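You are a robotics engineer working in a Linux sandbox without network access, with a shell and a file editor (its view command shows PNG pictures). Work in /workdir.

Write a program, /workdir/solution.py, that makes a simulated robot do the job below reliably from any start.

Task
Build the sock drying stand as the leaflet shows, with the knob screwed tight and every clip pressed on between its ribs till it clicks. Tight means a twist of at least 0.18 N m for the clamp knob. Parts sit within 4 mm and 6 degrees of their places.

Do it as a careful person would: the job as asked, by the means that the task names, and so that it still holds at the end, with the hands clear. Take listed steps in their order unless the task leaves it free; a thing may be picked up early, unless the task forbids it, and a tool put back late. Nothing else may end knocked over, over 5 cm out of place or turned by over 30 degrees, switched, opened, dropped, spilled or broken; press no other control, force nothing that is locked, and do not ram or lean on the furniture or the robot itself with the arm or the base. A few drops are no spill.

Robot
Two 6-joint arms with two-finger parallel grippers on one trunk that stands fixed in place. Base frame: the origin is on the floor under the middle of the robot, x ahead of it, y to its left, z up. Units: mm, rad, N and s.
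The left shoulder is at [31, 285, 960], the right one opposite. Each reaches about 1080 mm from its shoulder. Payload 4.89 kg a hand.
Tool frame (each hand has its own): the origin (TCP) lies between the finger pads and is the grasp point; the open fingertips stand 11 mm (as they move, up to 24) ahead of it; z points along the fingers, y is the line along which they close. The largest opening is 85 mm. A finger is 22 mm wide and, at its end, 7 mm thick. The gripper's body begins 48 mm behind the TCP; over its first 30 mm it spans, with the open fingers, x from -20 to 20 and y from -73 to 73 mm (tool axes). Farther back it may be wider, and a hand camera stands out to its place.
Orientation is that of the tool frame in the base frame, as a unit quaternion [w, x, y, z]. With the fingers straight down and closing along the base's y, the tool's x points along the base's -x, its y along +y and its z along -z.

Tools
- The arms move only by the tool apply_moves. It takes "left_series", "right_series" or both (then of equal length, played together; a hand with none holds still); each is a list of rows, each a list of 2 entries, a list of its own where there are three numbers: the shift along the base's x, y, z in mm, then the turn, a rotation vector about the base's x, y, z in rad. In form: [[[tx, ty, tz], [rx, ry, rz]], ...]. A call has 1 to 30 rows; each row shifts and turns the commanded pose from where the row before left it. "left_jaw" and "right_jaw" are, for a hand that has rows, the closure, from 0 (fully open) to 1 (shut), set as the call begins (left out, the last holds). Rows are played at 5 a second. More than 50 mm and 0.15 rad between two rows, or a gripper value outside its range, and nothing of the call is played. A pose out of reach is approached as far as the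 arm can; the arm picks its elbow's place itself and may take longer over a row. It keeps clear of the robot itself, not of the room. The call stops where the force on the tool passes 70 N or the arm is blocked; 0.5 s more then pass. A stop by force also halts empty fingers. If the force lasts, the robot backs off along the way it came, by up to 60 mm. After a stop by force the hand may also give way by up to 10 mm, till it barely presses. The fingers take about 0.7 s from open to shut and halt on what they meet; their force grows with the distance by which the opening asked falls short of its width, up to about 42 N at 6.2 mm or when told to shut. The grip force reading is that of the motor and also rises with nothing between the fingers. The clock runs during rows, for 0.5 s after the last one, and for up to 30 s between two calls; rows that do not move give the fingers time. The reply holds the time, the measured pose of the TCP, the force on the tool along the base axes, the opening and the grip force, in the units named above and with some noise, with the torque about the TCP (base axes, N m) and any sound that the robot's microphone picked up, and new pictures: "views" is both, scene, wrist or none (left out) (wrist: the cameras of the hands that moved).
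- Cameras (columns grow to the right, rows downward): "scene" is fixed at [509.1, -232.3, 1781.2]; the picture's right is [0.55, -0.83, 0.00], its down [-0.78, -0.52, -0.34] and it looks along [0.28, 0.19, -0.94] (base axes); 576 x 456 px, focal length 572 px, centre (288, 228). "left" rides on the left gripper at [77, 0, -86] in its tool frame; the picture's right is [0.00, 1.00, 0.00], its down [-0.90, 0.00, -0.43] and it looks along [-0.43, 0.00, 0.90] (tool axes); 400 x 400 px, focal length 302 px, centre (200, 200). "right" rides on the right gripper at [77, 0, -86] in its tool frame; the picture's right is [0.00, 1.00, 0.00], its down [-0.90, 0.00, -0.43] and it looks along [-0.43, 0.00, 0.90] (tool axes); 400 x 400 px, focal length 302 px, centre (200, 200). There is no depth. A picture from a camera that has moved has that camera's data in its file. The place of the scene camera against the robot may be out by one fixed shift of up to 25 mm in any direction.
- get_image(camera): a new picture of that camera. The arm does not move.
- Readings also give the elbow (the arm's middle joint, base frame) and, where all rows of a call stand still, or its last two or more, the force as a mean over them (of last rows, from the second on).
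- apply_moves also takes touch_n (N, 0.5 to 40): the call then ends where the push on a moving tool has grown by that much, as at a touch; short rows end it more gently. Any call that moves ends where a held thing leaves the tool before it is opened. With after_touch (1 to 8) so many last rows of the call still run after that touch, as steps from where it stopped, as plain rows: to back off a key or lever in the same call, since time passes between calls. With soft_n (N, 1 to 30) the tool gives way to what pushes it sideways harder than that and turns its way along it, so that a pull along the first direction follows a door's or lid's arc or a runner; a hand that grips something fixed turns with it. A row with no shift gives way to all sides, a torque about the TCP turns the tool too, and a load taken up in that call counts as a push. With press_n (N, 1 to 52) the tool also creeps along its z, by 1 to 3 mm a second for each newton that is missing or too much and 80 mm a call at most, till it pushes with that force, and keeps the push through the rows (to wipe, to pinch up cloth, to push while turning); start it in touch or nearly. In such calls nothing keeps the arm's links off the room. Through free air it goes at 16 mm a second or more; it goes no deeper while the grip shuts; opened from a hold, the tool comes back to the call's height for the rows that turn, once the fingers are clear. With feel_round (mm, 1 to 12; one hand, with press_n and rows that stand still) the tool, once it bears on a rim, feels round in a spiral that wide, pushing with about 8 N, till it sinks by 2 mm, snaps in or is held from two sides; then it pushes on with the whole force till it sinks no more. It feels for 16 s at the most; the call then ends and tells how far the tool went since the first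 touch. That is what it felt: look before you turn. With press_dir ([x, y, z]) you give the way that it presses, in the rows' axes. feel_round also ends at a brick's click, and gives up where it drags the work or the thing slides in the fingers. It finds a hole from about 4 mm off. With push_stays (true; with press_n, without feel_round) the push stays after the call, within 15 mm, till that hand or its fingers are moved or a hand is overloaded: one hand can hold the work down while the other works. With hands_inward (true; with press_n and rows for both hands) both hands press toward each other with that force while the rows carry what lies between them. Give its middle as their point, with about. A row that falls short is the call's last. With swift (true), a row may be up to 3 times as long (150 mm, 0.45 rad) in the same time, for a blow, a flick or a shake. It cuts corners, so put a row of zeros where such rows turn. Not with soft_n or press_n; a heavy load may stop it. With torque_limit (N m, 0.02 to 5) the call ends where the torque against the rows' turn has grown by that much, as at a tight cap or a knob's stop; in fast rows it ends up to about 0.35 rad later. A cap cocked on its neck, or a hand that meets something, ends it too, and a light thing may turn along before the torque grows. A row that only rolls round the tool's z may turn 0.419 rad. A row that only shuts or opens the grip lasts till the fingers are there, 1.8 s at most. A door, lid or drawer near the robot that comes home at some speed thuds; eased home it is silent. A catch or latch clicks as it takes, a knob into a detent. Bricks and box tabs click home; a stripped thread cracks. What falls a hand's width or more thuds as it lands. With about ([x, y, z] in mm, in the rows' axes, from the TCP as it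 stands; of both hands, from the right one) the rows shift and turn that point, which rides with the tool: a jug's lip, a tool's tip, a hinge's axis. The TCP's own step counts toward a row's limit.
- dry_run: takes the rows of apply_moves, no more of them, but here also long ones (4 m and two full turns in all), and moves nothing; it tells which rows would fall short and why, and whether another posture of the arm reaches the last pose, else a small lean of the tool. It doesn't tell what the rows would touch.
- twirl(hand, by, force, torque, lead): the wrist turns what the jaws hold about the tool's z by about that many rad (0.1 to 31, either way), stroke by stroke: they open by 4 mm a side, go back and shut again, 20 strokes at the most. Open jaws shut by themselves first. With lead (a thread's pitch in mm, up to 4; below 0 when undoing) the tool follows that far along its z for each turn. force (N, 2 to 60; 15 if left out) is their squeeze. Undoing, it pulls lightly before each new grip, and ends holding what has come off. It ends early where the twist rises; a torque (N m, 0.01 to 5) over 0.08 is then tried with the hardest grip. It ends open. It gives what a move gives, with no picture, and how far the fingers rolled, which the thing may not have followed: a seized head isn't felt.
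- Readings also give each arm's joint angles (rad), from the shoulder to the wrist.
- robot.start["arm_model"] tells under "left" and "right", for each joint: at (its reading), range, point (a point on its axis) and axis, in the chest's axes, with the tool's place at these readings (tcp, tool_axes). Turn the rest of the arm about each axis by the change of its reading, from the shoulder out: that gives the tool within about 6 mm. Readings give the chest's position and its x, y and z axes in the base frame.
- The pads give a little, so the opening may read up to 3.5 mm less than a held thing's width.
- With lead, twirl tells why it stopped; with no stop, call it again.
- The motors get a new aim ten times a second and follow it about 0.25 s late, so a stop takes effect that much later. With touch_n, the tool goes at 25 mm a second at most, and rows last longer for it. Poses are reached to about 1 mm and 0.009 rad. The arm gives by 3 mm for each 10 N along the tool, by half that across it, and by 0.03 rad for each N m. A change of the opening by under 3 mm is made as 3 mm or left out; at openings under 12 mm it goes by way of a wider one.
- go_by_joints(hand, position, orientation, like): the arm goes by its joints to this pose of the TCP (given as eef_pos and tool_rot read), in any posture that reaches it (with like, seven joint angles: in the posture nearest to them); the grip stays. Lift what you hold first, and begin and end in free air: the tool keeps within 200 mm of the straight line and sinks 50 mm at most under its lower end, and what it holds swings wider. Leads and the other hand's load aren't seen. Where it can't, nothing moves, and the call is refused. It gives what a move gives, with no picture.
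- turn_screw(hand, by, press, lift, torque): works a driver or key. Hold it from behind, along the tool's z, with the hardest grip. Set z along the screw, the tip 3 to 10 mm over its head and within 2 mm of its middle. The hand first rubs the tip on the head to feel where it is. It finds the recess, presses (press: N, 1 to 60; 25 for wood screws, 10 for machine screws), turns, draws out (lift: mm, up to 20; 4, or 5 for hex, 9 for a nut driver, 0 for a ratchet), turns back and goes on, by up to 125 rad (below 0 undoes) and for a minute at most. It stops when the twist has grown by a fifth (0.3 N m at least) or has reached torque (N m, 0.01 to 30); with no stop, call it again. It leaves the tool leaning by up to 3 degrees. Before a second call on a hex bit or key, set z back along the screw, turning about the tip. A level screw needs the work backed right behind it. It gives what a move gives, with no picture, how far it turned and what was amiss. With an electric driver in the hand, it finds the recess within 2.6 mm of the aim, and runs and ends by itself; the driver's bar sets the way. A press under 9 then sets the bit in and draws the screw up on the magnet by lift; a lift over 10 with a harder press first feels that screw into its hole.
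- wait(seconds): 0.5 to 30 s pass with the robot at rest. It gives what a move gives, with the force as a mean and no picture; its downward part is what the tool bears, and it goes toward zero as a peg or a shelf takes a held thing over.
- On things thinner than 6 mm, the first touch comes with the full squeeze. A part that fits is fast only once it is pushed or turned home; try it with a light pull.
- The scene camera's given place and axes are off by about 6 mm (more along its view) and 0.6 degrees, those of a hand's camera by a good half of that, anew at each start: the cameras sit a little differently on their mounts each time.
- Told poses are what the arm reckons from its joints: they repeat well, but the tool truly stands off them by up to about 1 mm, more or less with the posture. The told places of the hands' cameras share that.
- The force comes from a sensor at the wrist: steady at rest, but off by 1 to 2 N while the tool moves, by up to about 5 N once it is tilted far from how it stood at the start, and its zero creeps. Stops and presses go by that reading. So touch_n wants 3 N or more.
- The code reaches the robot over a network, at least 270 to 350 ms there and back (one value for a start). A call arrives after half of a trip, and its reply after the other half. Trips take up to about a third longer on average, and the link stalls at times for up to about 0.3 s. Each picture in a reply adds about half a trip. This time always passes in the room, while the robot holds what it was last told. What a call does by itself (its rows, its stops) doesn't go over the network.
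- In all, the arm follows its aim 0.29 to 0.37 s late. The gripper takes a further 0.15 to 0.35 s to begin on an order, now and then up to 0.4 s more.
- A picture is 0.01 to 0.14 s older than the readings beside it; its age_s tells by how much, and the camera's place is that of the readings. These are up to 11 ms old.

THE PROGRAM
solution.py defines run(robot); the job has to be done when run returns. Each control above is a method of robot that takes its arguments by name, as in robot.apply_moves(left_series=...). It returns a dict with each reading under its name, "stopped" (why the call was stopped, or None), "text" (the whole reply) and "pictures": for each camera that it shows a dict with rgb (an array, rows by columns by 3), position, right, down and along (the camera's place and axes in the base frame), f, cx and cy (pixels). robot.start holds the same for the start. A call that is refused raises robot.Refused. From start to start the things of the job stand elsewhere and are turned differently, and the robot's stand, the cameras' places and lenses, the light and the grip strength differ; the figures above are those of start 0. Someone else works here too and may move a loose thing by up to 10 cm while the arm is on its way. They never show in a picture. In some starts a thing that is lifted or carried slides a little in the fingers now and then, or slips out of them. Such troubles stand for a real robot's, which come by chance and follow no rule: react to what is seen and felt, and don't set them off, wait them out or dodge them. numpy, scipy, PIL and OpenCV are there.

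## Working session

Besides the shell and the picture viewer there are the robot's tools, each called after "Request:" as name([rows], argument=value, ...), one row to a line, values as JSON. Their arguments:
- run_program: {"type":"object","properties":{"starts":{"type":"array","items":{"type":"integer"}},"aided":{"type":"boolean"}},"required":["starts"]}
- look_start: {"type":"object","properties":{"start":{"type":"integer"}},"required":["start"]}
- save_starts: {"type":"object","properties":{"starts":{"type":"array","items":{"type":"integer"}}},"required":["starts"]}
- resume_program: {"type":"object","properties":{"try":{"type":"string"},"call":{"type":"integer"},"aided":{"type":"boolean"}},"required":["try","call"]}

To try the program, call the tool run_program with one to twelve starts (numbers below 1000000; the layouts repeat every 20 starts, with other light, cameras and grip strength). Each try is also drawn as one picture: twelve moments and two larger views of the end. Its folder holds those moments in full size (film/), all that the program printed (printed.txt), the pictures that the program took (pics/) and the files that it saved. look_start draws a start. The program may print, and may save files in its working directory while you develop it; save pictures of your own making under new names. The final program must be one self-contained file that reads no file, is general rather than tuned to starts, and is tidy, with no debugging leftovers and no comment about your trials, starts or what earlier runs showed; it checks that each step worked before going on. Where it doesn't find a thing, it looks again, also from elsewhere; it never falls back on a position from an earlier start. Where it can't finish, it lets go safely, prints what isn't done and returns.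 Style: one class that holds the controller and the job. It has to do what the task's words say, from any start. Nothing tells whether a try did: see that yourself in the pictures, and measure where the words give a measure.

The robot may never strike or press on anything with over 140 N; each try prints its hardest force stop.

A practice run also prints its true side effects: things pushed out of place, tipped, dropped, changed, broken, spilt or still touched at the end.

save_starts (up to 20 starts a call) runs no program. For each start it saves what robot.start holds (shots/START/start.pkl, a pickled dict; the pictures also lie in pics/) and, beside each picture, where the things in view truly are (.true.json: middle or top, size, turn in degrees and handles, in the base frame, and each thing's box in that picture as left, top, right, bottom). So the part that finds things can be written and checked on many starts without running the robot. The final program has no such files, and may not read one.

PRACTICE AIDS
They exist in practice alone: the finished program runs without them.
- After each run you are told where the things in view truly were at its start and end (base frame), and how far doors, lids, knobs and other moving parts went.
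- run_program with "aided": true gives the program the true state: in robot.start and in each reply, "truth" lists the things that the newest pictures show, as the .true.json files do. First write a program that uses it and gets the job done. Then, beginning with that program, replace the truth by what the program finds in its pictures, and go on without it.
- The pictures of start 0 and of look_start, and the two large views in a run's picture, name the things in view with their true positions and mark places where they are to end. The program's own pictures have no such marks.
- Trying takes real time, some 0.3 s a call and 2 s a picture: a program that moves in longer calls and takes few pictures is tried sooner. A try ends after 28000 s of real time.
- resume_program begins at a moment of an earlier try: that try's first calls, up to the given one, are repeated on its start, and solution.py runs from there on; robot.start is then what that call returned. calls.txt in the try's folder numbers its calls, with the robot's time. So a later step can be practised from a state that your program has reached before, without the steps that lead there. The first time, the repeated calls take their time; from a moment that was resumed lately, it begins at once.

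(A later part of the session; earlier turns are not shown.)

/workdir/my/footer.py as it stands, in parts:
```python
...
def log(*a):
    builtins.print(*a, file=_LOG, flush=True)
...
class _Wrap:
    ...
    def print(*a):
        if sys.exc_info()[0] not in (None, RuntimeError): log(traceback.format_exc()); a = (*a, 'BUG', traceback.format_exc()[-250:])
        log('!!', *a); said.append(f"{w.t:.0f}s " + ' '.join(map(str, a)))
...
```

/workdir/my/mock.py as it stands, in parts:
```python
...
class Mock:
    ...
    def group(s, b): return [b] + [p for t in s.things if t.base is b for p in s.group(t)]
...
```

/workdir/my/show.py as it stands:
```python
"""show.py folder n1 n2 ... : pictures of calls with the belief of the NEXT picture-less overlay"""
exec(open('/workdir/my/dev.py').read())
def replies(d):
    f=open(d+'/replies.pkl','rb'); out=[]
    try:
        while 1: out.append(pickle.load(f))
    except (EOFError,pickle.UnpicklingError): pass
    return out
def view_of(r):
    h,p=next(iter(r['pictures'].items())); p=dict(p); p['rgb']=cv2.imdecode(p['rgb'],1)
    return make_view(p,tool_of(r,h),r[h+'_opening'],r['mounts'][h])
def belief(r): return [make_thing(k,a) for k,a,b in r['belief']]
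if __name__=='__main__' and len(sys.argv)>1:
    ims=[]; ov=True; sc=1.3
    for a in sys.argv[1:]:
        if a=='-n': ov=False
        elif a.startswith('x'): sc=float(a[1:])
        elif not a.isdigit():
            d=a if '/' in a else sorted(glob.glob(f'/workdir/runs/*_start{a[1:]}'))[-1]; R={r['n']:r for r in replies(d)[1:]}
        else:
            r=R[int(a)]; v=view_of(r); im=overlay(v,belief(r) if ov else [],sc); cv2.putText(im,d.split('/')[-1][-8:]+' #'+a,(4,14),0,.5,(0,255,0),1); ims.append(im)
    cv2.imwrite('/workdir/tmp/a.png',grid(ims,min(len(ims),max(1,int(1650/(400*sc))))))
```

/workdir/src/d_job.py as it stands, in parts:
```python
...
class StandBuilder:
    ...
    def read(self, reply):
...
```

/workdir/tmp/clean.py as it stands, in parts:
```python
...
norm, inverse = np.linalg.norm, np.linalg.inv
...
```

```bash
cd /workdir && cat my/mock.py
```

```text
"""Offline kinematic stand-in for the simulator: python3 my/mock.py layout[:seed] ... (env P=trouble rate)"""
import os, sys
exec(open('/workdir/my/dev.py').read())
exec(open('/workdir/my/footer.py').read())
RGB = dict(grey=(100, 104, 108), tan=(205, 178, 130), teal=(85, 195, 195), white=(240, 240, 240), blue=(95, 150, 230),
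           yellow=(225, 195, 60), dark=(35, 35, 37), mirror=(130, 115, 100), steel=(160, 160, 165))
FACES = {}
def faces_of(shape):
    if id(shape) not in FACES:
        out = []
        for pts, col in zip(np.split(shape.corners, shape.splits), shape.colours):
            eq = ConvexHull(pts).equations; eq = eq[np.unique(eq.round(3) + 0.0, axis=0, return_index=True)[1]]
            for e in eq: out.append((pts[np.abs(pts @ e[:3] + e[3]) < 1e-2], e, col, 1))
        E = shape.edges; idx = np.nonzero(E.rim)[0]; loop = []
        for i in idx:
            loop.append(E.a[i])
            if np.allclose(E.b[i], loop[0]):
                e = E.first[i].copy(); e[3] -= .05; out.append((np.array(loop) + .05 * e[:3], e, E.colour[i], .3)); loop = []
        FACES[id(shape)] = out, shape
    return FACES[id(shape)][0]
def render(eye, axes, things):
    N = 800; v = Record(eye=eye, axes=axes, focal=603.2, centre=np.array([399.5, 399.5]))
    img = np.empty((N, N, 3), np.uint8); img[:] = (159, 136, 116); zb = np.zeros((N, N), np.float32)
    for t in things:
        e0 = placed(inverse(t.pose), eye)
        for pts, e, col, k in faces_of(t.shape):
            d = e[:3] @ e0 + e[3]
            if d <= 0: continue
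            w = placed(t.pose, pts)
            if ((w - eye) @ axes[2]).max() < 6: continue
            px = np.clip(project(v, w), -4000, 4000); lo = np.maximum(px.min(0).astype(int) - 1, 0); hi = np.minimum(px.max(0).astype(int) + 2, N)
            if (hi <= lo).any(): continue
            m = np.zeros((hi[1] - lo[1], hi[0] - lo[0]), np.uint8)
            hull = cv2.convexHull(((px - lo) * 16).round().astype(np.int32)); cv2.fillConvexPoly(m, hull, 1, shift=4)
            n = t.pose[:3, :3] @ e[:3]; nc = axes @ n
            iz = -(nc[0] * (np.arange(lo[0], hi[0], dtype=np.float32) - 399.5)[None] / 603.2 + nc[1] * (np.arange(lo[1], hi[1], dtype=np.float32) - 399.5)[:, None] / 603.2 + nc[2]) / d
            roi = np.s_[lo[1]:hi[1], lo[0]:hi[0]]; m = (m > 0) & (iz > zb[roi]); zb[roi][m] = iz[m]
            if col == 'white' and t.shape is SHAPES['pole'] and n[2] < .8: col = 'mirror'
            img[roi][m] = np.array(RGB[col]) * k * (.78 + .2 * n[2] + .08 * n[0] + .04 * n[1])
    img = cv2.resize(img, (400, 400), interpolation=cv2.INTER_AREA)
    return np.clip(cv2.GaussianBlur(img, (0, 0), .6) + NOISE, 0, 255).astype(np.uint8)
NOISE = np.random.default_rng(0).normal(0, 2, (400, 400, 3))
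NAMES = dict(foot='stand foot', pole='square pole', hub='arm hub', arm='stand arm', knob='clamp knob', blue='blue sock clip', yellow='yellow sock clip')
class Mock:
    class Refused(Exception): pass
    def __init__(s, layout, seed, p):
        s.rng = np.random.default_rng(seed + 1000 * layout); s.p = p
        st = pickle.load(open(f'/workdir/shots/{layout}/start.pkl', 'rb')); s.start = st
        s.things = [make_thing(k, at.copy()) for k, at in LAY[layout]]
        s.arms = [make_arm(st, h) for h in HANDS]; s.t = 0; s.events = []; s.screw = s.probes = s.presses = 0; s.snap = s.rng.uniform(8, 26)
        for a in s.arms:
            a.tool = tool_of(st, a.name); a.opening = 85.; a.mount = s.rng.normal(0, 2, 3); a.joints = solve(a, a.tool)
            a.limits = np.delete(st['arm_model'][a.name]['range'], 2, 0)
    def ev(s, m): s.events.append(f'{s.t:.0f}s {m}'); log('    ** mock:', m)
    def group(s, b): return [b] + [p for t in s.things if t.base is b for p in s.group(t)]
    def scatter(s, part, centre, radius, rests=None):
        for k in range(300):
            at = part.pose
            if rests:
                ways = RESTS[part.kind]; w = np.array([1 if x.usual else .15 for x in ways]); at = pose(rotation=s.rng.uniform(0, 7) * Z) @ ways[s.rng.choice(len(ways), p=w / w.sum())].poses[0]
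            else:
                at = shifted(at, (0, 0, TABLE - placed(at, part.shape.corners)[:, 2].min())) if part.kind != 'arm' or at[2, 2] < .995 else pose(rotation=heading_of(at) * Z) @ RESTS['arm'][2].poses[0]
            a = s.rng.uniform(0, 7); r = radius * s.rng.uniform(.5, 1) + k / 3
            at = shifted(at, (centre + r * np.array([np.cos(a), np.sin(a), 0]) - placed(at, part.shape.middle)) * (1, 1, 0))
            pts = placed(at, part_points(part.kind))
            if pts[:, 0].min() > 620 and min(apart(pts.mean(0), x.base) for x in s.arms) < 1040 and min(distance_to(t, pts).min() for t in without(s.things, part)) > 4: part.pose = at; return
    def seat_for(s, part, at, tol):
        if part.kind not in SEATS: return None
        W = SEATS[part.kind]
        for b in s.things:
            if b.kind == W.base and (b.base or b.kind == 'foot'):
                for pl in W.poses:
                    g = b.pose @ pl; rel = inverse(g) @ at
                    if part.kind == 'hub' and rel[2, 2] < -.9: continue
                    ang = norm(turn_between(np.eye(4), rel)[:2]) if part.kind == 'knob' else norm(turn_between(np.eye(4), rel))
                    if apart(rel[:3, 3], 0) < tol and ang < .08 and -12 < rel[2, 3] < W.entry + 10: return b, g, rel
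    def floor(s, kind, rel):
        off = rel[:3, 3] + s.err; W = SEATS[kind]
        if kind in CLIPS: return W.rim if abs(off[1]) > 2.3 else 3 if abs(off[0]) < 1.25 else 5
        if kind == 'hub' and abs(off[:2]).max() > 4.5: return W.entry
        return 0 if abs(off[:2]).max() < dict(pole=.6, hub=.6, knob=.7, arm=1.7)[kind] else W.rim
    def hits(s, a, tool, joints):
        o = without(s.arms, a)[0]; sp = body(a, joints, a.opening); nh = len(hand_spheres(85))
        for t in s.things:
            if t is not a.part and clearance(sp, [t], None, 0)[0] < -1.5: return f'hand-{t.kind}'
        if clearance(sp * (1, 1, 1, .9), [])[0] < -.5: return 'hand-table'
        if clearance(sp, [], body(o, o.joints, o.opening)[0])[0] < -2: return 'hand-hand'
        if a.part and a.part is not o.part:
            at = tool @ a.rel; pts = placed(at, part_points(a.part.kind)); S = s.seat_for(a.part, at, 9)
            if pts[:, 2].min() < TABLE - 1: return 'part-table'
            if S: return 'seated' if S[2][2, 3] < s.floor(a.part.kind, S[2]) - .3 else None
            for t in s.things:
                if t is not a.part and distance_to(t, pts).min() < -1: return f'{a.part.kind}-{t.kind}'
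    def jaw(s, a, want):
        s.t += .7 * abs(want - a.opening) / 85 + .3
        if want > a.opening:
            part, a.part, a.opening = a.part, None, want
            if part and not any(x.part is part for x in s.arms) and not part.base:
                S = s.seat_for(part, part.pose, 9)
                if S and s.floor(part.kind, S[2]) < 6 and (part.kind not in ('blue', 'yellow') or a.clicked): part.base, part.pose = S[0], S[1]
                elif min(placed(part.pose, part.shape.corners)[:, 2]) > TABLE + 4: s.ev('DROP ' + part.kind); s.scatter(part, middle_of(part), 40, True)
            return
        if a.part: return
        for op in np.arange(a.opening, want, -.5):
            tip = fingertip(op); pad = box((-10, -5, 0, 5, 10), (op / 2,), tip - np.array([1, 4, 9, 15, 25, 35]))
            for t in s.things:
                if norm(middle_of(t) - a.tool[:3, 3]) > t.shape.radius + 60: continue
                d = [distance_to(t, placed(a.tool, pad * (1, k, 1))).min() for k in (1, -1)]
                if d[0] + d[1] < .2 and max(d) < 6:
                    if t.kind == 'arm' and not t.base:
                        y = a.tool[:3, 1]; ax = max([k * t.pose[:3, i] for i in range(3) for k in (1, -1)], key=lambda v: v @ y); c = placed(a.tool, (tip - 5) * Z)
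                        if ax @ y < .995: t.pose = pose(c, np.cross(ax, y)) @ pose(-c) @ t.pose; break
                    if not t.base and t.kind != 'foot' and not any(x.part is t for x in s.arms): t.pose = shifted(t.pose, a.tool[:3, 1] * (d[0] - d[1]) / 2)
                    a.part, a.rel, a.opening = t, inverse(a.tool) @ t.pose, op - .5 if t.kind != 'knob' or op > 44 else 34
                    s.err = s.rng.normal(0, .8, 3) * (1, 1, 0); a.clicked = False
                    a.slip = s.t + s.rng.uniform(1.5, 8) if s.rng.random() < s.p and not t.base and t.kind != 'foot' else 1e9
                    return
        a.opening = want
    def apply_moves(s, views='none', touch_n=None, press_n=None, feel_round=None, press_dir=None, torque_limit=None, **k):
        a = s.arms['right_series' in k]; rows = np.array(k[a.name + '_series'], float); stopped = None; text = ''; s.t += .85
        if not 1 <= len(rows) <= 30 or norm(rows[:, 0], axis=1).max() > 50: raise s.Refused('rows')
        if a.name + '_jaw' in k: s.jaw(a, 85 * (1 - k[a.name + '_jaw']))
        if not a.part and len(rows) > 4 and not touch_n and s.rng.random() < s.p / 2:
            end = a.tool[:3, 3] + rows[:, 0].sum(0); c = [t for t in s.things if t.kind in SEATS and not t.base and norm(middle_of(t) - end) < 130 and not any(x.part is t for x in s.arms)]
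            if c: t = min(c, key=lambda t: norm(middle_of(t) - end)); s.scatter(t, middle_of(t), 100); s.ev('moved ' + t.kind)
        cmd = a.tool
        for sh, ro in rows:
            roll = norm(np.cross(ro, cmd[:3, 2])) < .003
            if norm(ro) > (.419 if roll else .15): raise s.Refused('turn')
            n = 1 + int(norm(sh) / (1 if touch_n else 12))
            for _ in range(n):
                cmd = pose(cmd[:3, 3] + sh / n, turn(ro / n) @ cmd[:3, :3]); j = solve(a, cmd); s.t += max(.2, norm(sh) / 25 if touch_n else 0) / n
                if np.isnan(j[0]): s.ev('out of reach'); continue
                h = s.hits(a, cmd, j) if not (a.part and a.part.base) else None
                if h and a.opening < 1 and h[5:] in SEATS:
                    tip = placed(cmd, 22 * Z); t = min([t for t in s.things if t.kind == h[5:]], key=lambda t: distance_to(t, [tip])[0])
                    if not t.base:
                        d = sh / n * (1, 1, 0) * 1.2; r = (tip - middle_of(t)) * (1, 1, 0); c2 = (t.shape.radius * .55) ** 2; w = np.cross(r, d) / (c2 + r @ r); m = middle_of(t)
                        t.pose = pose(m + d - np.cross(w, r), w) @ pose(-m) @ t.pose; h = None
                if h and not s.hits(a, a.tool, a.joints):
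                    if not touch_n or h.startswith('hand'): s.ev('HIT ' + h)
                    stopped = 'force ' + h; break
                a.tool, a.joints = cmd, j
                if a.part and a.part.base:
                    s.screw += -ro[2] / n; a.part.pose = a.part.base.pose @ pose((223.5 - s.screw * .197) * Z, -s.screw * Z)
                    if torque_limit and ((s.screw - 37.5) * .74 > torque_limit or s.rng.random() < .01) and ro[2] < -1e-3: stopped = 'torque'; break
                elif a.part:
                    a.part.pose = a.tool @ a.rel
                    if a.part.kind == 'foot': a.part.pose = pose(a.part.pose[:3, 3] * (1, 1, 0) + TABLE * Z, heading_of(a.part.pose) * Z)
                    if s.t > a.slip and not any(x.part is a.part for x in without(s.arms, a)):
                        if s.rng.random() < .5:
                            a.rel = pose((s.rng.normal(0, 2), 0, s.rng.normal(0, 2)), s.rng.normal(0, .06) * Y) @ a.rel; a.slip = 1e9; s.ev('slid')
                        else:
                            s.ev('slip ' + a.part.kind); s.scatter(a.part, middle_of(a.part), 40, True); a.part = None; a.opening = 0; stopped = 'the held thing left the tool'; break
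            if stopped: break
        if press_n and a.part:
            S = s.seat_for(a.part, a.part.pose, 9); s.t += 1; s.presses += 1
            if S:
                f = s.floor(a.part.kind, S[2])
                if f == 3 and press_n >= s.snap: f = 0; a.clicked = True; text = 'heard: snap'
                a.tool = shifted(a.tool, (f - S[2][2, 3]) * Z); a.joints = solve(a, a.tool); a.part.pose = a.tool @ a.rel
        if stopped == 'force seated': s.probes += 1
        r = dict(time_s=s.t, stopped=stopped, text=text, pictures={})
        for x in s.arms:
            q = Rotation.from_matrix(x.tool[:3, :3]).as_quat(); n = x.name
            r.update({n + '_eef_pos': x.tool[:3, 3].round(1).tolist(), n + '_tool_rot': [q[3], *q[:3]], n + '_joint angles': np.insert(x.joints, 2, 0).tolist(), n + '_opening': round(x.opening, 1),
                      n + '_contact_force': [0, 0, 0], n + '_wrist_torque': [0, 0, max(0, (s.screw - 37.5) * .74) * bool(x.part and x.part.base)], n + '_grasp_force': 0})
        if views == 'wrist':
            axes = np.array([[0, 1, 0], [-.9028, 0, -.43], [-.43, 0, .9028]]) @ a.tool[:3, :3].T; eye = placed(a.tool, (77, 0, -86)); s.t += .2
            rgb = render(eye + a.tool[:3, :3] @ a.mount, axes, s.things + [Record(shape=gripper_shape(round(x.opening)), pose=x.tool) for x in s.arms])
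            r['pictures'][a.name] = dict(rgb=rgb, position=eye, right=axes[0], down=axes[1], along=axes[2], f=301.6, cx=200, cy=200)
            r['truth'] = [dict(name=NAMES[t.kind], centre=(middle_of(t) if t.kind != 'arm' else placed(t.pose, (62, 0, -1.5))).round(1), yaw=round(describe(t)[0]), tilt=round(describe(t)[1])) for t in s.things if t.kind in NAMES]
        return r
LAY = pickle.load(open('/workdir/my/layouts.pkl', 'rb'))
mount_error = lambda v, me=mount_error: (next(a.mount for a in M.arms if norm(a.tool[:3, 3] - v.gripper.pose[:3, 3]) == min(norm(b.tool[:3, 3] - v.gripper.pose[:3, 3]) for b in M.arms)) if 0 else M.arms[int(v.gripper.pose[1, 3] < 0)].mount + M.rng.normal(0, .2, 3), .9)
if __name__ == '__main__':
    for arg in sys.argv[1:]:
        lay, seed = (list(map(int, arg.split(':'))) + [0])[:2]
        d = f'/workdir/tmp/m{lay}_{seed}'; os.makedirs(d, exist_ok=True)
        M = Mock(lay, seed, float(os.environ.get('P', 0))); t0 = time.time()
        job, said = run(M, d)
        n = sum(bool(t.base) for t in M.things)
        builtins.print(f'== {arg}: built {n}/15 screw {M.screw:.1f} stops {M.probes} presses {M.presses} sim {M.t:.0f}s wall {time.time()-t0:.0f}s', '; '.join(M.events)[:400], '\n     ', ' '.join(said[:-1]).replace('Setback: ', '')[:600], flush=True)
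```

```bash
cd /workdir && grep -n "click_on.*False" runs/010_*/log.txt | head -20; python3 tmp/clips.py 117 110 2>&1 | cut -c1-170 | tail -22
```

```text
runs/010_start102/log.txt:572:  click_on yellow@[691.0, -115.0, 915.0] -> False err[2.0, 2.5, -79.8] yaw-104/77.0 tilt1/1
runs/010_start102/log.txt:602:  click_on yellow@[691.0, -116.0, 915.0] -> False err[0.7, -0.6, -80.0] yaw-103/77.0 tilt1/1
runs/010_start105/log.txt:422:  click_on blue@[651.0, -30.0, 911.0] -> False err[-2.6, 0.4, -79.6] yaw-12/167.0 tilt1/1
runs/010_start109/log.txt:418:  click_on blue@[705.0, -87.0, 922.0] -> False err[0.4, 0.8, -61.4] yaw73/-107.0 tilt1/0
runs/010_start110/log.txt:620:  click_on yellow@[841.0, -76.0, 915.0] -> False err[5.1, 0.6, -74.9] yaw165/-15.0 tilt1/0
runs/010_start110/log.txt:681:  click_on yellow@[687.0, -167.0, 915.0] -> False err[1.5, 3.4, -76.5] yaw-104/77.0 tilt1/1
runs/010_start117/log.txt:414:  click_on blue@[733.0, 34.0, 922.0] -> False err[-0.4, -2.4, -67.9] yaw71/-109.0 tilt0/1
runs/010_start117/log.txt:670:  click_on yellow@[592.0, 8.0, 919.0] -> False err[3.9, 0.7, -68.0] yaw-18/161.0 tilt2/0
{'name': 'arm hub', 'centre': [708.0, -33.0, 942.0], 'size': [58.0, 58.0, 24.0], 'yaw': -110.0, 'tilt': 0, 'foot_top_z': [930.0, 954.0]}
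117 193 b r T along -1.2 across  0.2 dz 37.3 dyaw  0 ctilt0 atilt0 ayaw-110 az952.0 tooltilt  0 g39 -42.3/1
117 203 b r T along -2.0 across -0.3 dz 42.2 dyaw  0 ctilt1 atilt0 ayaw  71 az952.0 tooltilt  0 g39 -44.4/1
117 230 b r T along -1.0 across  1.1 dz 38.3 dyaw  0 ctilt1 atilt0 ayaw 161 az953.0 tooltilt  0 g39 -44.9/1
117 240 b l T along  0.6 across  0.7 dz 39.3 dyaw  0 ctilt0 atilt0 ayaw -18 az953.0 tooltilt 15 g39 -44.8/2
117 251 y r T along -0.7 across -0.4 dz 42.3 dyaw -1 ctilt0 atilt0 ayaw  72 az952.0 tooltilt 30 g38 -47.2/2
117 276 y l T along  0.4 across  1.2 dz 38.5 dyaw  0 ctilt3 atilt0 ayaw-108 az953.0 tooltilt 30 g39 -45.9/2
117 295 y r T along -0.8 across -1.1 dz 42.0 dyaw -1 ctilt0 atilt0 ayaw -18 az952.0 tooltilt 15 g39 -47.6/2
117 312 y r T along -1.6 across -0.7 dz 39.3 dyaw -1 ctilt0 atilt1 ayaw 162 az954.0 tooltilt 30 g39 -46.4/1
117 335 y r T along -3.1 across -0.5 dz 40.6 dyaw  0 ctilt5 atilt1 ayaw 162 az953.0 tooltilt 30 g38 -46.6/3
110 246 b r T along -0.4 across -0.4 dz 39.5 dyaw -1 ctilt0 atilt0 ayaw 165 az953.0 tooltilt 15 g26 -45.8/0
110 255 b r T along  1.1 across -1.2 dz 38.3 dyaw -1 ctilt0 atilt0 ayaw -15 az953.0 tooltilt 15 g26 -45.7/-1
110 265 b l T along  1.4 across -0.0 dz 40.4 dyaw  0 ctilt2 atilt0 ayaw-105 az952.0 tooltilt 15 g26 -45.7/2
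110 282 b r T along  0.6 across -0.0 dz 40.6 dyaw  0 ctilt1 atilt0 ayaw  75 az952.0 tooltilt 15 g26 -45.3/1
110 292 y r T along -0.7 across  0.4 dz 42.8 dyaw  0 ctilt0 atilt0 ayaw 165 az952.0 tooltilt  0 g26 -48.3/1
110 302 y r T along  0.8 across -0.9 dz 41.2 dyaw -1 ctilt0 atilt1 ayaw -14 az954.0 tooltilt 15 g26 -47.9/1
110 335 y r T along -4.0 across  1.2 dz 43.9 dyaw  1 ctilt1 atilt0 ayaw-104 az952.0 tooltilt 30 g25 -50.0/2
110 358 y r T along -3.0 across  0.5 dz 39.9 dyaw -1 ctilt2 atilt0 ayaw-103 az952.0 tooltilt 30 g26 -46.7/2
110 383 y l T along -0.8 across -0.8 dz 37.8 dyaw  0 ctilt2 atilt0 ayaw  76 az953.0 tooltilt 30 g26 -45.4/5
```

```bash
cd /workdir && python3 my/lg.py 117 188 204 | cut -c1-200; echo; python3 my/lg.py 117 198 218 | cut -c1-200|tail -28; echo ; python3 my/lg.py 110 332 350 | cut -c1-200
```

```text
  #188 t588.5 r n12 {T: 4.5} p[898.6,-242.9,801.8] F[0.1,0.4,1.1] Tz-0.01 o39.2 g0.1 
  #189 t590.1 r n1 {j: 1.0} p[898.6,-242.9,801.9] F[-0.1,0.6,0.7] Tz-0.01 o21.2 g38.9 
seat_part right . [896.8,-239.5,873.3] hd89.9 up[0.0,0.0,-1.0]
  #190 t593.9 r n14 {V} p[681.1,-103.7,1048.0] F[0.8,0.3,0.0] Tz-0.01 o21.2 g38.9 
  see_held blue@[682.0,-104.0,986.0] -> None err[-0.4,-2.6,0.9] yaw70/-110.0 tilt0/0
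  refit pole@[709.0,-30.0,752.0] -> fit(n419 s0.93 w0.91) err[0.5,0.7,0.5] yaw-21/161.0 tilt1/0
  refit hub@[708.0,-34.0,930.0] -> fit(n365 s0.94 w0.93) err[0.1,-1.2,-0.0] yaw70/-110.0 tilt1/0
  refit arm@[715.0,-16.0,954.0] -> fit(n0 s0.00 w0.00) err[0.3,-2.3,2.4] yaw70/71.0 tilt1/0
  refit arm@[689.0,-27.0,954.0] -> fit(n89 s0.96 w0.96) err[0.1,-1.8,0.6] yaw160/160.0 tilt1/0
  refit arm@[727.0,-42.0,954.0] -> fit(n82 s0.99 w0.99) err[0.1,-1.7,0.3] yaw-20/-20.0 tilt1/0
  refit arm@[701.0,-53.0,953.0] -> fit(n98 s0.94 w0.14) err[-0.4,-1.3,-1.5] yaw-110/-110.0 tilt1/0
  #191 t596.1 r n3 {} p[682.5,-103.2,1037.2] F[-0.1,0.7,0.3] Tz0.01 o21.2 g38.9 
  #192 t597.9 r n4 {T: 4.5} p[683.1,-102.2,1025.3] F[0.0,0.1,0.3] Tz-0.01 o21.2 g39.0 
  #193 t603.0 r n22 {T: 4.5} p[682.6,-102.9,983.0] F[0.5,0.3,1.3] Tz-0.01 o21.2 g38.5 stopped in row 21 (right hand): the force on the tool changed by as mu
  push_home blue@[683.0,-103.0,921.0] -> True err[0.8,-1.9,-64.1] yaw70/-110.0 tilt0/0
  #194 t604.7 r n3 {press_n: 18,dn} p[682.4,-103.7,981.1] F[-0.7,-2.3,16.0] Tz-0.01 o21.2 g38.8 heard: snap
  click_on blue@[683.0,-103.0,920.0] -> True err[0.9,-2.3,-66.0] yaw70/-110.0 tilt1/0
  #195 t607.2 r n1 {j: 0.54} p[682.3,-103.9,981.6] F[0.2,0.7,0.2] Tz-0.03 o39.2 g0.1 
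  #196 t609.2 r n5 {V} p[682.1,-103.0,1020.8] F[0.3,0.2,-0.1] Tz-0.04 o39.2 g0.0 
  refit pole@[709.0,-32.0,752.0] -> fit(n526 s0.86 w0.79) err[0.3,-0.1,0.5] yaw-20/161.0 tilt1/0
  refit hub@[708.0,-34.0,930.0] -> fit(n472 s0.88 w0.80) err[-0.1,-2.3,-0.1] yaw70/-110.0 tilt1/0
  refit arm@[715.0,-16.0,954.0] -> fit(n0 s0.00 w0.00) err[0.7,-2.1,1.5] yaw71/71.0 tilt1/0
  refit arm@[689.0,-27.0,954.0] -> fit(n70 s0.95 w0.95) err[-0.2,-2.4,-0.6] yaw160/160.0 tilt1/0
  refit arm@[727.0,-41.0,954.0] -> fit(n63 s0.99 w0.99) err[0.2,-2.2,-0.6] yaw-20/-20.0 tilt1/0
  refit arm@[701.0,-54.0,954.0] -> fit(n234 s0.91 w0.74) err[-0.2,-3.1,-0.6] yaw-110/-110.0 tilt1/0
carry_out plan(blue@[784.0,-254.0,740.0] up[0.0,-0.0,1.0] right w21 dir[0.0,0.0,-1.0] cost0.6 seat@[732.0,34.0,921.0])
  #197 t613.1 r n12 {V,j: 0.54} p[784.5,-254.0,849.8] F[0.4,0.5,0.5] Tz-0.01 o39.2 g0.1 
  refit blue@[783.0,-256.0,740.0] -> fit(n137 s0.97 w0.95) err[1.1,-2.0,0.5] yaw110/-71.0 tilt0/0
take right blue@[783.0,-256.0,740.0] .
  #198 t616.8 r n12 {T: 4.5} p[783.3,-256.0,801.0] F[0.3,0.6,0.3] Tz0.0 o39.2 g0.2 
  #199 t618.6 r n1 {j: 1.0} p[783.3,-255.9,801.1] F[0.3,0.8,0.4] Tz0.0 o21.2 g38.6 
seat_part right . [784.2,-253.9,873.3] hd110.2 up[-0.0,0.0,-1.0]
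  #200 t622.7 r n15 {V} p[732.0,34.2,1050.6] F[0.0,-0.3,0.5] Tz-0.02 o21.2 g38.7 
  see_held blue@[733.0,34.0,990.0] -> None err[-0.3,-2.0,0.1] yaw71/-109.0 tilt0/1
  refit pole@[710.0,-33.0,752.0] -> fit(n347 s0.89 w0.83) err[0.3,-1.9,0.4] yaw-20/161.0 tilt1/0
  refit hub@[707.0,-36.0,930.0] -> fit(n310 s0.93 w0.86) err[-0.8,-4.5,-0.1] yaw70/-110.0 tilt1/0
  refit arm@[714.0,-18.0,954.0] -> fit(n130 s0.93 w0.11) err[-0.7,-4.1,2.1] yaw71/71.0 tilt1/0
  refit arm@[688.0,-30.0,954.0] -> fit(n48 s0.93 w0.58) err[-1.2,-4.8,-1.4] yaw160/160.0 tilt1/0
  refit arm@[726.0,-44.0,954.0] -> fit(n36 s0.98 w0.97) err[-0.6,-4.1,0.2] yaw-19/-20.0 tilt1/0
  refit arm@[700.0,-56.0,953.0] -> fit(n94 s0.98 w0.97) err[-0.6,-5.6,-1.2] yaw-109/-110.0 tilt1/0
  #201 t624.7 r n3 {} p[730.0,31.5,1039.3] F[-0.1,0.7,0.1] Tz-0.01 o21.2 g38.8 
  #202 t626.7 r n4 {T: 4.5} p[730.4,31.8,1028.8] F[0.3,0.6,0.5] Tz-0.01 o21.2 g39.3 
  #203 t632.0 r n22 {T: 4.5} p[730.7,31.9,984.4] F[0.5,0.6,1.3] Tz-0.01 o21.2 g38.6 stopped in row 22 (right hand): the force on the tool changed by as mu
  push_home blue@[731.0,32.0,923.0] -> True err[-1.8,-4.2,-66.1] yaw71/-109.0 tilt0/1
  #204 t633.6 r n3 {press_n: 18,dn} p[730.9,33.2,983.5] F[0.7,4.5,16.0] Tz-0.04 o21.2 g38.7 

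seat_part right . [784.2,-253.9,873.3] hd110.2 up[-0.0,0.0,-1.0]
  #200 t622.7 r n15 {V} p[732.0,34.2,1050.6] F[0.0,-0.3,0.5] Tz-0.02 o21.2 g38.7 
  see_held blue@[733.0,34.0,990.0] -> None err[-0.3,-2.0,0.1] yaw71/-109.0 tilt0/1
  refit pole@[710.0,-33.0,752.0] -> fit(n347 s0.89 w0.83) err[0.3,-1.9,0.4] yaw-20/161.0 tilt1/0
  refit hub@[707.0,-36.0,930.0] -> fit(n310 s0.93 w0.86) err[-0.8,-4.5,-0.1] yaw70/-110.0 tilt1/0
  refit arm@[714.0,-18.0,954.0] -> fit(n130 s0.93 w0.11) err[-0.7,-4.1,2.1] yaw71/71.0 tilt1/0
  refit arm@[688.0,-30.0,954.0] -> fit(n48 s0.93 w0.58) err[-1.2,-4.8,-1.4] yaw160/160.0 tilt1/0
  refit arm@[726.0,-44.0,954.0] -> fit(n36 s0.98 w0.97) err[-0.6,-4.1,0.2] yaw-19/-20.0 tilt1/0
  refit arm@[700.0,-56.0,953.0] -> fit(n94 s0.98 w0.97) err[-0.6,-5.6,-1.2] yaw-109/-110.0 tilt1/0
  #201 t624.7 r n3 {} p[730.0,31.5,1039.3] F[-0.1,0.7,0.1] Tz-0.01 o21.2 g38.8 
  #202 t626.7 r n4 {T: 4.5} p[730.4,31.8,1028.8] F[0.3,0.6,0.5] Tz-0.01 o21.2 g39.3 
  #203 t632.0 r n22 {T: 4.5} p[730.7,31.9,984.4] F[0.5,0.6,1.3] Tz-0.01 o21.2 g38.6 stopped in row 22 (right hand): the force on the tool changed by as mu
  push_home blue@[731.0,32.0,923.0] -> True err[-1.8,-4.2,-66.1] yaw71/-109.0 tilt0/1
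  #204 t633.6 r n3 {press_n: 18,dn} p[730.9,33.2,983.5] F[0.7,4.5,16.0] Tz-0.04 o21.2 g38.7 
  #205 t635.0 r n2 {} p[730.9,33.0,983.5] F[0.8,2.5,8.7] Tz-0.02 o21.2 g38.9 
  #206 t636.4 r n2 {} p[730.1,30.5,984.1] F[1.0,4.2,11.0] Tz-0.04 o21.2 g39.3 
  #207 t638.1 r n3 {press_n: 18,dn} p[730.0,30.7,984.1] F[0.7,5.1,18.1] Tz-0.05 o21.2 g38.7 
  #208 t639.5 r n2 {} p[730.1,30.3,984.1] F[0.8,4.0,12.1] Tz-0.04 o21.2 g38.6 
  #209 t641.0 r n2 {} p[730.7,32.9,983.5] F[0.3,2.2,9.6] Tz-0.03 o21.2 g39.2 
  #210 t642.6 r n3 {press_n: 18,dn} p[731.2,34.1,983.2] F[0.5,4.1,17.4] Tz-0.05 o21.2 g37.9 
  #211 t644.0 r n2 {} p[731.4,33.8,983.2] F[0.5,2.5,11.1] Tz-0.04 o21.2 g38.8 
  #212 t645.4 r n2 {} p[729.0,28.9,984.2] F[1.0,5.2,13.3] Tz-0.06 o21.2 g38.8 
  #213 t647.0 r n3 {press_n: 18,dn} p[729.1,28.7,984.1] F[0.7,4.9,16.9] Tz-0.06 o21.2 g38.4 
  #214 t648.4 r n2 {} p[728.8,28.3,984.0] F[0.4,3.8,10.1] Tz-0.04 o21.2 g38.8 
  #215 t649.9 r n2 {} p[731.2,33.1,982.9] F[-3.5,-3.3,8.8] Tz0.03 o21.2 g38.7 
  #216 t651.5 r n3 {press_n: 18,dn} p[731.7,33.3,982.9] F[-3.0,-3.6,17.0] Tz0.04 o21.2 g38.9 
  #217 t653.1 r n3 {press_n: 27,dn} p[731.7,33.5,982.8] F[-1.6,-1.0,26.9] Tz0.0 o21.2 g38.8 
  #218 t654.7 r n3 {press_n: 36,dn} p[731.8,33.6,982.7] F[-2.3,-1.7,34.8] Tz0.01 o21.2 g38.2 

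  #332 t1005.8 r n22 {V} p[688.9,-155.9,1051.3] F[0.7,-0.2,-0.3] Tz-0.06 o21.1 g25.3 
  see_held yellow@[687.0,-170.0,990.0] -> None err[1.9,-0.7,-1.1] yaw-103/77.0 tilt1/1
  refit pole@[716.0,-46.0,752.0] -> fit(n229 s0.76 w0.35) err[3.4,1.1,-0.6] yaw-15/167.0 tilt1/0
  refit hub@[718.0,-43.0,930.0] -> fit(n226 s0.82 w0.47) err[4.3,2.6,-0.2] yaw75/-104.0 tilt1/0
  refit arm@[738.0,-48.0,954.0] -> fit(n0 s0.00 w0.00) err[4.3,0.1,-0.0] yaw-15/-14.0 tilt1/0
  refit arm@[712.0,-62.0,954.0] -> fit(n226 s0.83 w0.50) err[3.3,2.3,1.9] yaw-104/-104.0 tilt1/0
  refit arm@[724.0,-23.0,953.0] -> fit(n0 s0.00 w0.00) err[6.1,1.6,-1.4] yaw74/75.0 tilt1/0
  refit arm@[699.0,-37.0,954.0] -> fit(n0 s0.00 w0.00) err[4.3,3.9,-0.5] yaw164/166.0 tilt1/0
  #333 t1008.1 r n3 {} p[689.2,-151.8,1039.9] F[0.1,0.4,-0.1] Tz0.0 o21.1 g26.0 
  #334 t1009.9 r n4 {T: 4.5} p[688.9,-150.9,1029.2] F[0.4,0.4,0.0] Tz-0.02 o21.1 g26.3 
  #335 t1015.2 r n22 {T: 4.5} p[688.3,-151.2,979.2] F[0.2,-0.1,1.9] Tz0.0 o21.1 g25.4 
  push_home yellow@[686.0,-166.0,918.0] -> True err[1.0,3.7,-73.1] yaw-104/77.0 tilt0/1
  #336 t1016.8 r n3 {press_n: 18,dn} p[689.0,-151.5,977.6] F[-1.6,-1.4,15.4] Tz0.04 o21.1 g26.0 
  #337 t1018.1 r n2 {} p[688.5,-151.3,978.1] F[0.5,-0.6,8.4] Tz-0.04 o21.1 g25.4 
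  #338 t1019.4 r n2 {} p[687.8,-151.1,978.3] F[1.2,2.3,7.2] Tz-0.01 o21.1 g25.5 
  #339 t1021.0 r n3 {press_n: 18,dn} p[688.6,-151.3,977.3] F[0.2,0.2,16.8] Tz-0.05 o21.1 g25.3 
  #340 t1022.3 r n2 {} p[688.3,-151.2,978.0] F[1.0,1.9,9.1] Tz-0.03 o21.1 g26.0 
  #341 t1023.6 r n2 {} p[688.4,-151.2,978.0] F[-0.1,-1.1,9.3] Tz-0.03 o21.1 g25.7 
  #342 t1025.2 r n3 {press_n: 18,dn} p[688.5,-151.3,977.4] F[0.2,-1.6,17.5] Tz-0.04 o21.1 g26.0 
  #343 t1026.5 r n2 {} p[688.7,-151.3,977.9] F[-0.3,-0.7,8.6] Tz-0.02 o21.1 g25.9 
  #344 t1028.0 r n2 {} p[687.6,-152.9,978.1] F[1.1,2.6,9.5] Tz-0.01 o21.1 g25.5 
  #345 t1029.6 r n3 {press_n: 18,dn} p[687.1,-152.9,977.2] F[0.4,1.4,17.1] Tz-0.01 o21.1 g26.0 
  #346 t1030.9 r n2 {} p[686.9,-153.0,978.0] F[1.2,4.4,10.1] Tz0.01 o21.1 g26.0 
  #347 t1032.4 r n2 {} p[689.3,-149.4,978.1] F[-0.7,-2.5,8.8] Tz-0.02 o21.1 g25.9 
  #348 t1033.9 r n3 {press_n: 18,dn} p[689.7,-149.7,977.4] F[-1.6,-4.1,16.6] Tz0.01 o21.1 g25.7 
  #349 t1035.3 r n2 {} p[689.2,-149.5,978.0] F[0.1,-0.4,8.3] Tz0.0 o21.1 g26.0 
  #350 t1036.6 r n2 {} p[687.8,-150.9,978.2] F[1.1,2.6,8.7] Tz0.01 o21.1 g26.0 
```

```bash
cd /workdir && ls runs | grep ^010 | tr '\n' ' '; cat > tmp/clips2.py <<'EOF'
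import pickle,glob,re,sys,numpy as np
from scipy.spatial.transform import Rotation as R
def load(d):
    f=open(d+'/replies.pkl','rb'); out=[pickle.load(f)]
    while 1:
        try: out.append(pickle.load(f))
        except EOFError: return out
rows=[]
for d in sorted(glob.glob(f'runs/{sys.argv[1]}_start*')):
    rs=load(d)
    L=open(d+'/log.txt').read().split('\n')
    for i,l in enumerate(L):
        m=re.match(r'\s+push_home (blue|yellow)@.*-> (\w+)',l)
        if not m: continue
        n=int(re.match(r'\s+#(\d+)',L[i-1]).group(1))
        k=n
        while not rs[k].get('pictures'): k-=1
        h='left' if 'left_series' in rs[k]['args'] else 'right'
        T=rs[k]['truth']; T=T['things'] if isinstance(T,dict) else T
        p0=np.array(rs[k][h+'_eef_pos']); p1=np.array(rs[k+2][h+'_eef_pos'])
        clip=min([t for t in T if m.group(1) in t['name']],key=lambda t:np.linalg.norm(t['centre']-p0))
        c=np.array(clip['centre'])+p1-p0
        arms=[t for t in T if 'stand arm' in t['name']]
        if not arms: continue
        def loc(t):
            a=np.radians(t['yaw']); u=np.array([np.cos(a),np.sin(a),0]); v=np.array([-u[1],u[0],0]); w=c-t['centre']
            return w@u+62-(52 if m.group(1)=='blue' else 108), w@v, w[2],u
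        arm=min(arms,key=lambda t:np.hypot(*loc(t)[:2]))
        a=loc(arm)
        w,x,y,z=rs[k][h+'_tool_rot']; M=R.from_quat([x,y,z,w]).as_matrix()
        rows.append((a[0],a[1],np.sign(M[:,0]@a[3]),np.degrees(np.arcsin(M[:,2]@a[3])),m.group(1)=='yellow',int(d.split('start')[1]),'snap' in rs[n+1]['text'] or 'snap' in rs[n]['text']))
rows=np.array(rows,float)
print(len(rows),'mean along',rows[:,0].mean().round(2),'sd',rows[:,0].std().round(2),'across sd',rows[:,1].std().round(2))
for y in (0,1):
  for s in (1,-1):
    for t in (-30,-15,0,15,30):
        r=rows[(rows[:,2]==s)&(abs(rows[:,3]-t)<7)&(rows[:,4]==y)]
        if len(r): print('yellow' if y else 'blue','cam out' if s>0 else 'cam in','tilt',t,len(r),r[:,0].mean().round(2),r[:,0].std().round(2),'fail',r[r[:,6]==0,0].round(1))
print('ok range',np.sort(rows[rows[:,6]==1,0]).round(1))
EOF
python3 tmp/clips2.py 010
```

```text
010_start102 010_start103 010_start105 010_start106 010_start107 010_start109 010_start110 010_start112 010_start114 010_start117 010_start118 010_start119 87 mean along -0.32 sd 1.4 across sd 0.62
blue cam out tilt -30 4 -1.03 3.54 fail [0.1 3.1]
blue cam out tilt 0 10 -0.74 1.22 fail [-2. -2.]
blue cam out tilt 15 6 0.68 0.64 fail [1.6]
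blue cam out tilt 30 1 0.8 0.0 fail []
blue cam in tilt -15 1 0.03 0.0 fail []
blue cam in tilt 0 14 -0.01 1.24 fail [1.9]
blue cam in tilt 15 4 0.36 0.94 fail []
blue cam in tilt 30 3 -0.87 0.67 fail []
yellow cam out tilt -30 4 -1.42 1.06 fail [-1.6]
yellow cam out tilt -15 1 0.15 0.0 fail []
yellow cam out tilt 0 6 -0.06 0.91 fail []
yellow cam out tilt 15 5 0.41 0.59 fail [0.8 0.3]
yellow cam out tilt 30 3 0.16 0.59 fail []
yellow cam in tilt 0 6 -0.47 0.58 fail []
yellow cam in tilt 15 7 -0.24 0.53 fail []
yellow cam in tilt 30 12 -1.04 1.54 fail [-3.  -2.5 -0.3 -4. ]
ok range [-6.7 -3.1 -3.  -2.1 -1.9 -1.6 -1.6 -1.4 -1.4 -1.3 -1.3 -1.3 -1.2 -1.2
 -1.  -1.  -1.  -0.9 -0.8 -0.8 -0.7 -0.7 -0.7 -0.7 -0.7 -0.7 -0.7 -0.5
 -0.5 -0.4 -0.4 -0.4 -0.4 -0.3 -0.3 -0.2 -0.1 -0.1 -0.1 -0.1 -0.  -0.
  0.   0.   0.1  0.1  0.1  0.1  0.1  0.2  0.3  0.4  0.4  0.5  0.5  0.6
  0.6  0.6  0.7  0.7  0.7  0.8  0.8  0.9  0.9  1.   1.1  1.1  1.3  1.3
  1.4  1.4  1.6  1.7]
```

```bash
cd /workdir && cat my/survey.py; cat my/dev.py | head -30; cat > tmp/areas.py <<'EOF'
import json,glob,numpy as np
edge={0:650,1:650,5:650,8:650,11:650,15:700,9:850,17:850}
for l in range(20):
    T=json.load(open(glob.glob(f'shots/{l}/pics/*scene*.true.json')[0])); T=T['things'] if isinstance(T,dict) else T
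    def ext(t):
        c=np.array(t.get('centre') or t.get('top')); s=t['size']; a=np.radians(t.get('yaw',0))
        h=np.array([abs(np.cos(a))*s[0]+abs(np.sin(a))*s[1],abs(np.sin(a))*s[0]+abs(np.cos(a))*s[1]])/2
        return np.r_[c[:2]-h,c[:2]+h]
    P=[t for t in T if any(k in t['name'] for k in ('clip','arm','knob','pole','foot'))]
    E=np.array([ext(t) for t in P]); C=np.array([t['centre'] for t in P])
    B=[t for t in T if 'batten' in t['name']]
    print(l,'edge',edge.get(l,750),'n',len(P),'centres x',C[:,0].min(),C[:,0].max(),'y',C[:,1].min(),C[:,1].max(),'batten',[ext(b).round().tolist() for b in B], sorted({t['name'] for t in T if t not in P and t not in B}))
EOF
python3 tmp/areas.py
```

```text
"""surveys(): the six survey views of every saved run"""
exec(open('/workdir/my/show.py').read().split("if __name__")[0])
import os, json
def surveys():
    if not os.path.exists('/workdir/tmp/surveys.pkl') or 'fresh' in sys.argv:
        out={}
        for d in sorted(glob.glob('/workdir/runs/0*_start*')):
            if not os.path.exists(d+'/replies.pkl'): continue
            R=[r for r in replies(d)[1:] if r.get('pictures')][:7]
            if len(R)==7 and 'mounts' in R[6] and abs(R[0]['left_eef_pos'][0]-768)<5 and abs(R[5]['right_eef_pos'][1]+450)<5:
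                out[d.split('/')[-1]]=[{**{k:v for k,v in r.items() if k.endswith(('_pos','_rot','opening','pictures'))},'mounts':R[6]['mounts']} for r in R[:6]]
        pickle.dump(out,open('/workdir/tmp/surveys.pkl','wb'))
    return pickle.load(open('/workdir/tmp/surveys.pkl','rb'))
def truth(lay):
    T=json.load(open(f'/workdir/shots/{lay}/pics/000_scene.true.json')); return T['things'] if isinstance(T,dict) else T
import sys,glob,pickle,time
exec(''.join(open(f).read() for f in sorted(glob.glob('/workdir/src/[a-d]_*.py'))))
def tool_of(st,h):
    q=st[h+'_tool_rot']; return pose(st[h+'_eef_pos'],Rotation.from_quat([*q[1:],q[0]]).as_matrix())
def load(run):
    return pickle.load(open(f'/workdir/runs/{run}/shots.pkl','rb'))
def vw(sh,mount=(0,0,0)):
    h=sh['cam']; return make_view(sh['pic'],tool_of(sh['state'],h),sh['state'][h+'_opening'],np.array(mount,float))
def grid(ims,cols):
    ims=list(ims)
    while len(ims)%cols: ims.append(np.zeros_like(ims[0]))
    return np.vstack([np.hstack(ims[k:k+cols]) for k in range(0,len(ims),cols)])
COL=dict(blue=(255,0,0),teal=(200,200,0),yellow=(0,255,255),white=(255,255,255),grey=(160,60,160),tan=(0,70,160))
def mapimg(v):
    o=np.zeros(v.rgb.shape,np.float32)
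    for k,c in COL.items(): o+=v.maps[k][...,None]*np.array(c,np.float32)
    o=np.clip(o,0,255).astype(np.uint8)
    g=silhouette(v,v.gripper.shape,v.gripper.pose); cv2.drawContours(o,cv2.findContours(g,cv2.RETR_LIST,cv2.CHAIN_APPROX_NONE)[0],-1,(0,255,0),1)
    return o

def truth_of(S):
    out={}
    for sh in S:
        T=sh['truth']; T=T['things'] if isinstance(T,dict) else T
        for t in T or []: out[(t['name'],tuple(np.round(np.array(t['centre'])/8)))]=t
    return list(out.values())
def kind_of(t): return t['name'].split()[0] if 'clip' in t['name'] else t['name'].split()[-1]
def overlay(v,things,scale=2,others=None):
    im=cv2.resize(v.rgb[...,::-1].astype(np.uint8),None,fx=scale,fy=scale,interpolation=cv2.INTER_CUBIC)
    for t in things:
0 edge 650 n 16 centres x 674.0 1078.0 y -435.0 355.0 batten [] []
1 edge 650 n 16 centres x 672.0 1094.0 y -475.0 392.0 batten [] []
2 edge 750 n 16 centres x 639.0 998.0 y -367.0 423.0 batten [] []
3 edge 750 n 16 centres x 704.0 1027.0 y -454.0 431.0 batten [] []
4 edge 750 n 16 centres x 653.0 1103.0 y -390.0 421.0 batten [] []
5 edge 650 n 16 centres x 629.0 1005.0 y -469.0 329.0 batten [] []
6 edge 750 n 16 centres x 647.0 1040.0 y -402.0 400.0 batten [] []
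7 edge 750 n 16 centres x 649.0 1033.0 y -407.0 434.0 batten [] []
8 edge 650 n 16 centres x 675.0 1043.0 y -479.0 420.0 batten [] []
9 edge 850 n 16 centres x 712.0 974.0 y -279.0 580.0 batten [] []
10 edge 750 n 16 centres x 654.0 1004.0 y -372.0 429.0 batten [] []
11 edge 650 n 16 centres x 667.0 994.0 y -490.0 352.0 batten [] []
12 edge 750 n 16 centres x 622.0 1001.0 y -399.0 454.0 batten [] []
13 edge 750 n 16 centres x 645.0 1031.0 y -396.0 494.0 batten [] []
14 edge 750 n 16 centres x 669.0 1099.0 y -388.0 430.0 batten [] []
15 edge 700 n 16 centres x 680.0 1017.0 y -461.0 328.0 batten [] []
16 edge 750 n 16 centres x 663.0 991.0 y -408.0 471.0 batten [] []
17 edge 850 n 16 centres x 651.0 1021.0 y -254.0 563.0 batten [] []
18 edge 750 n 16 centres x 678.0 1019.0 y -408.0 381.0 batten [] []
19 edge 750 n 16 centres x 661.0 1047.0 y -409.0 514.0 batten [] []
```

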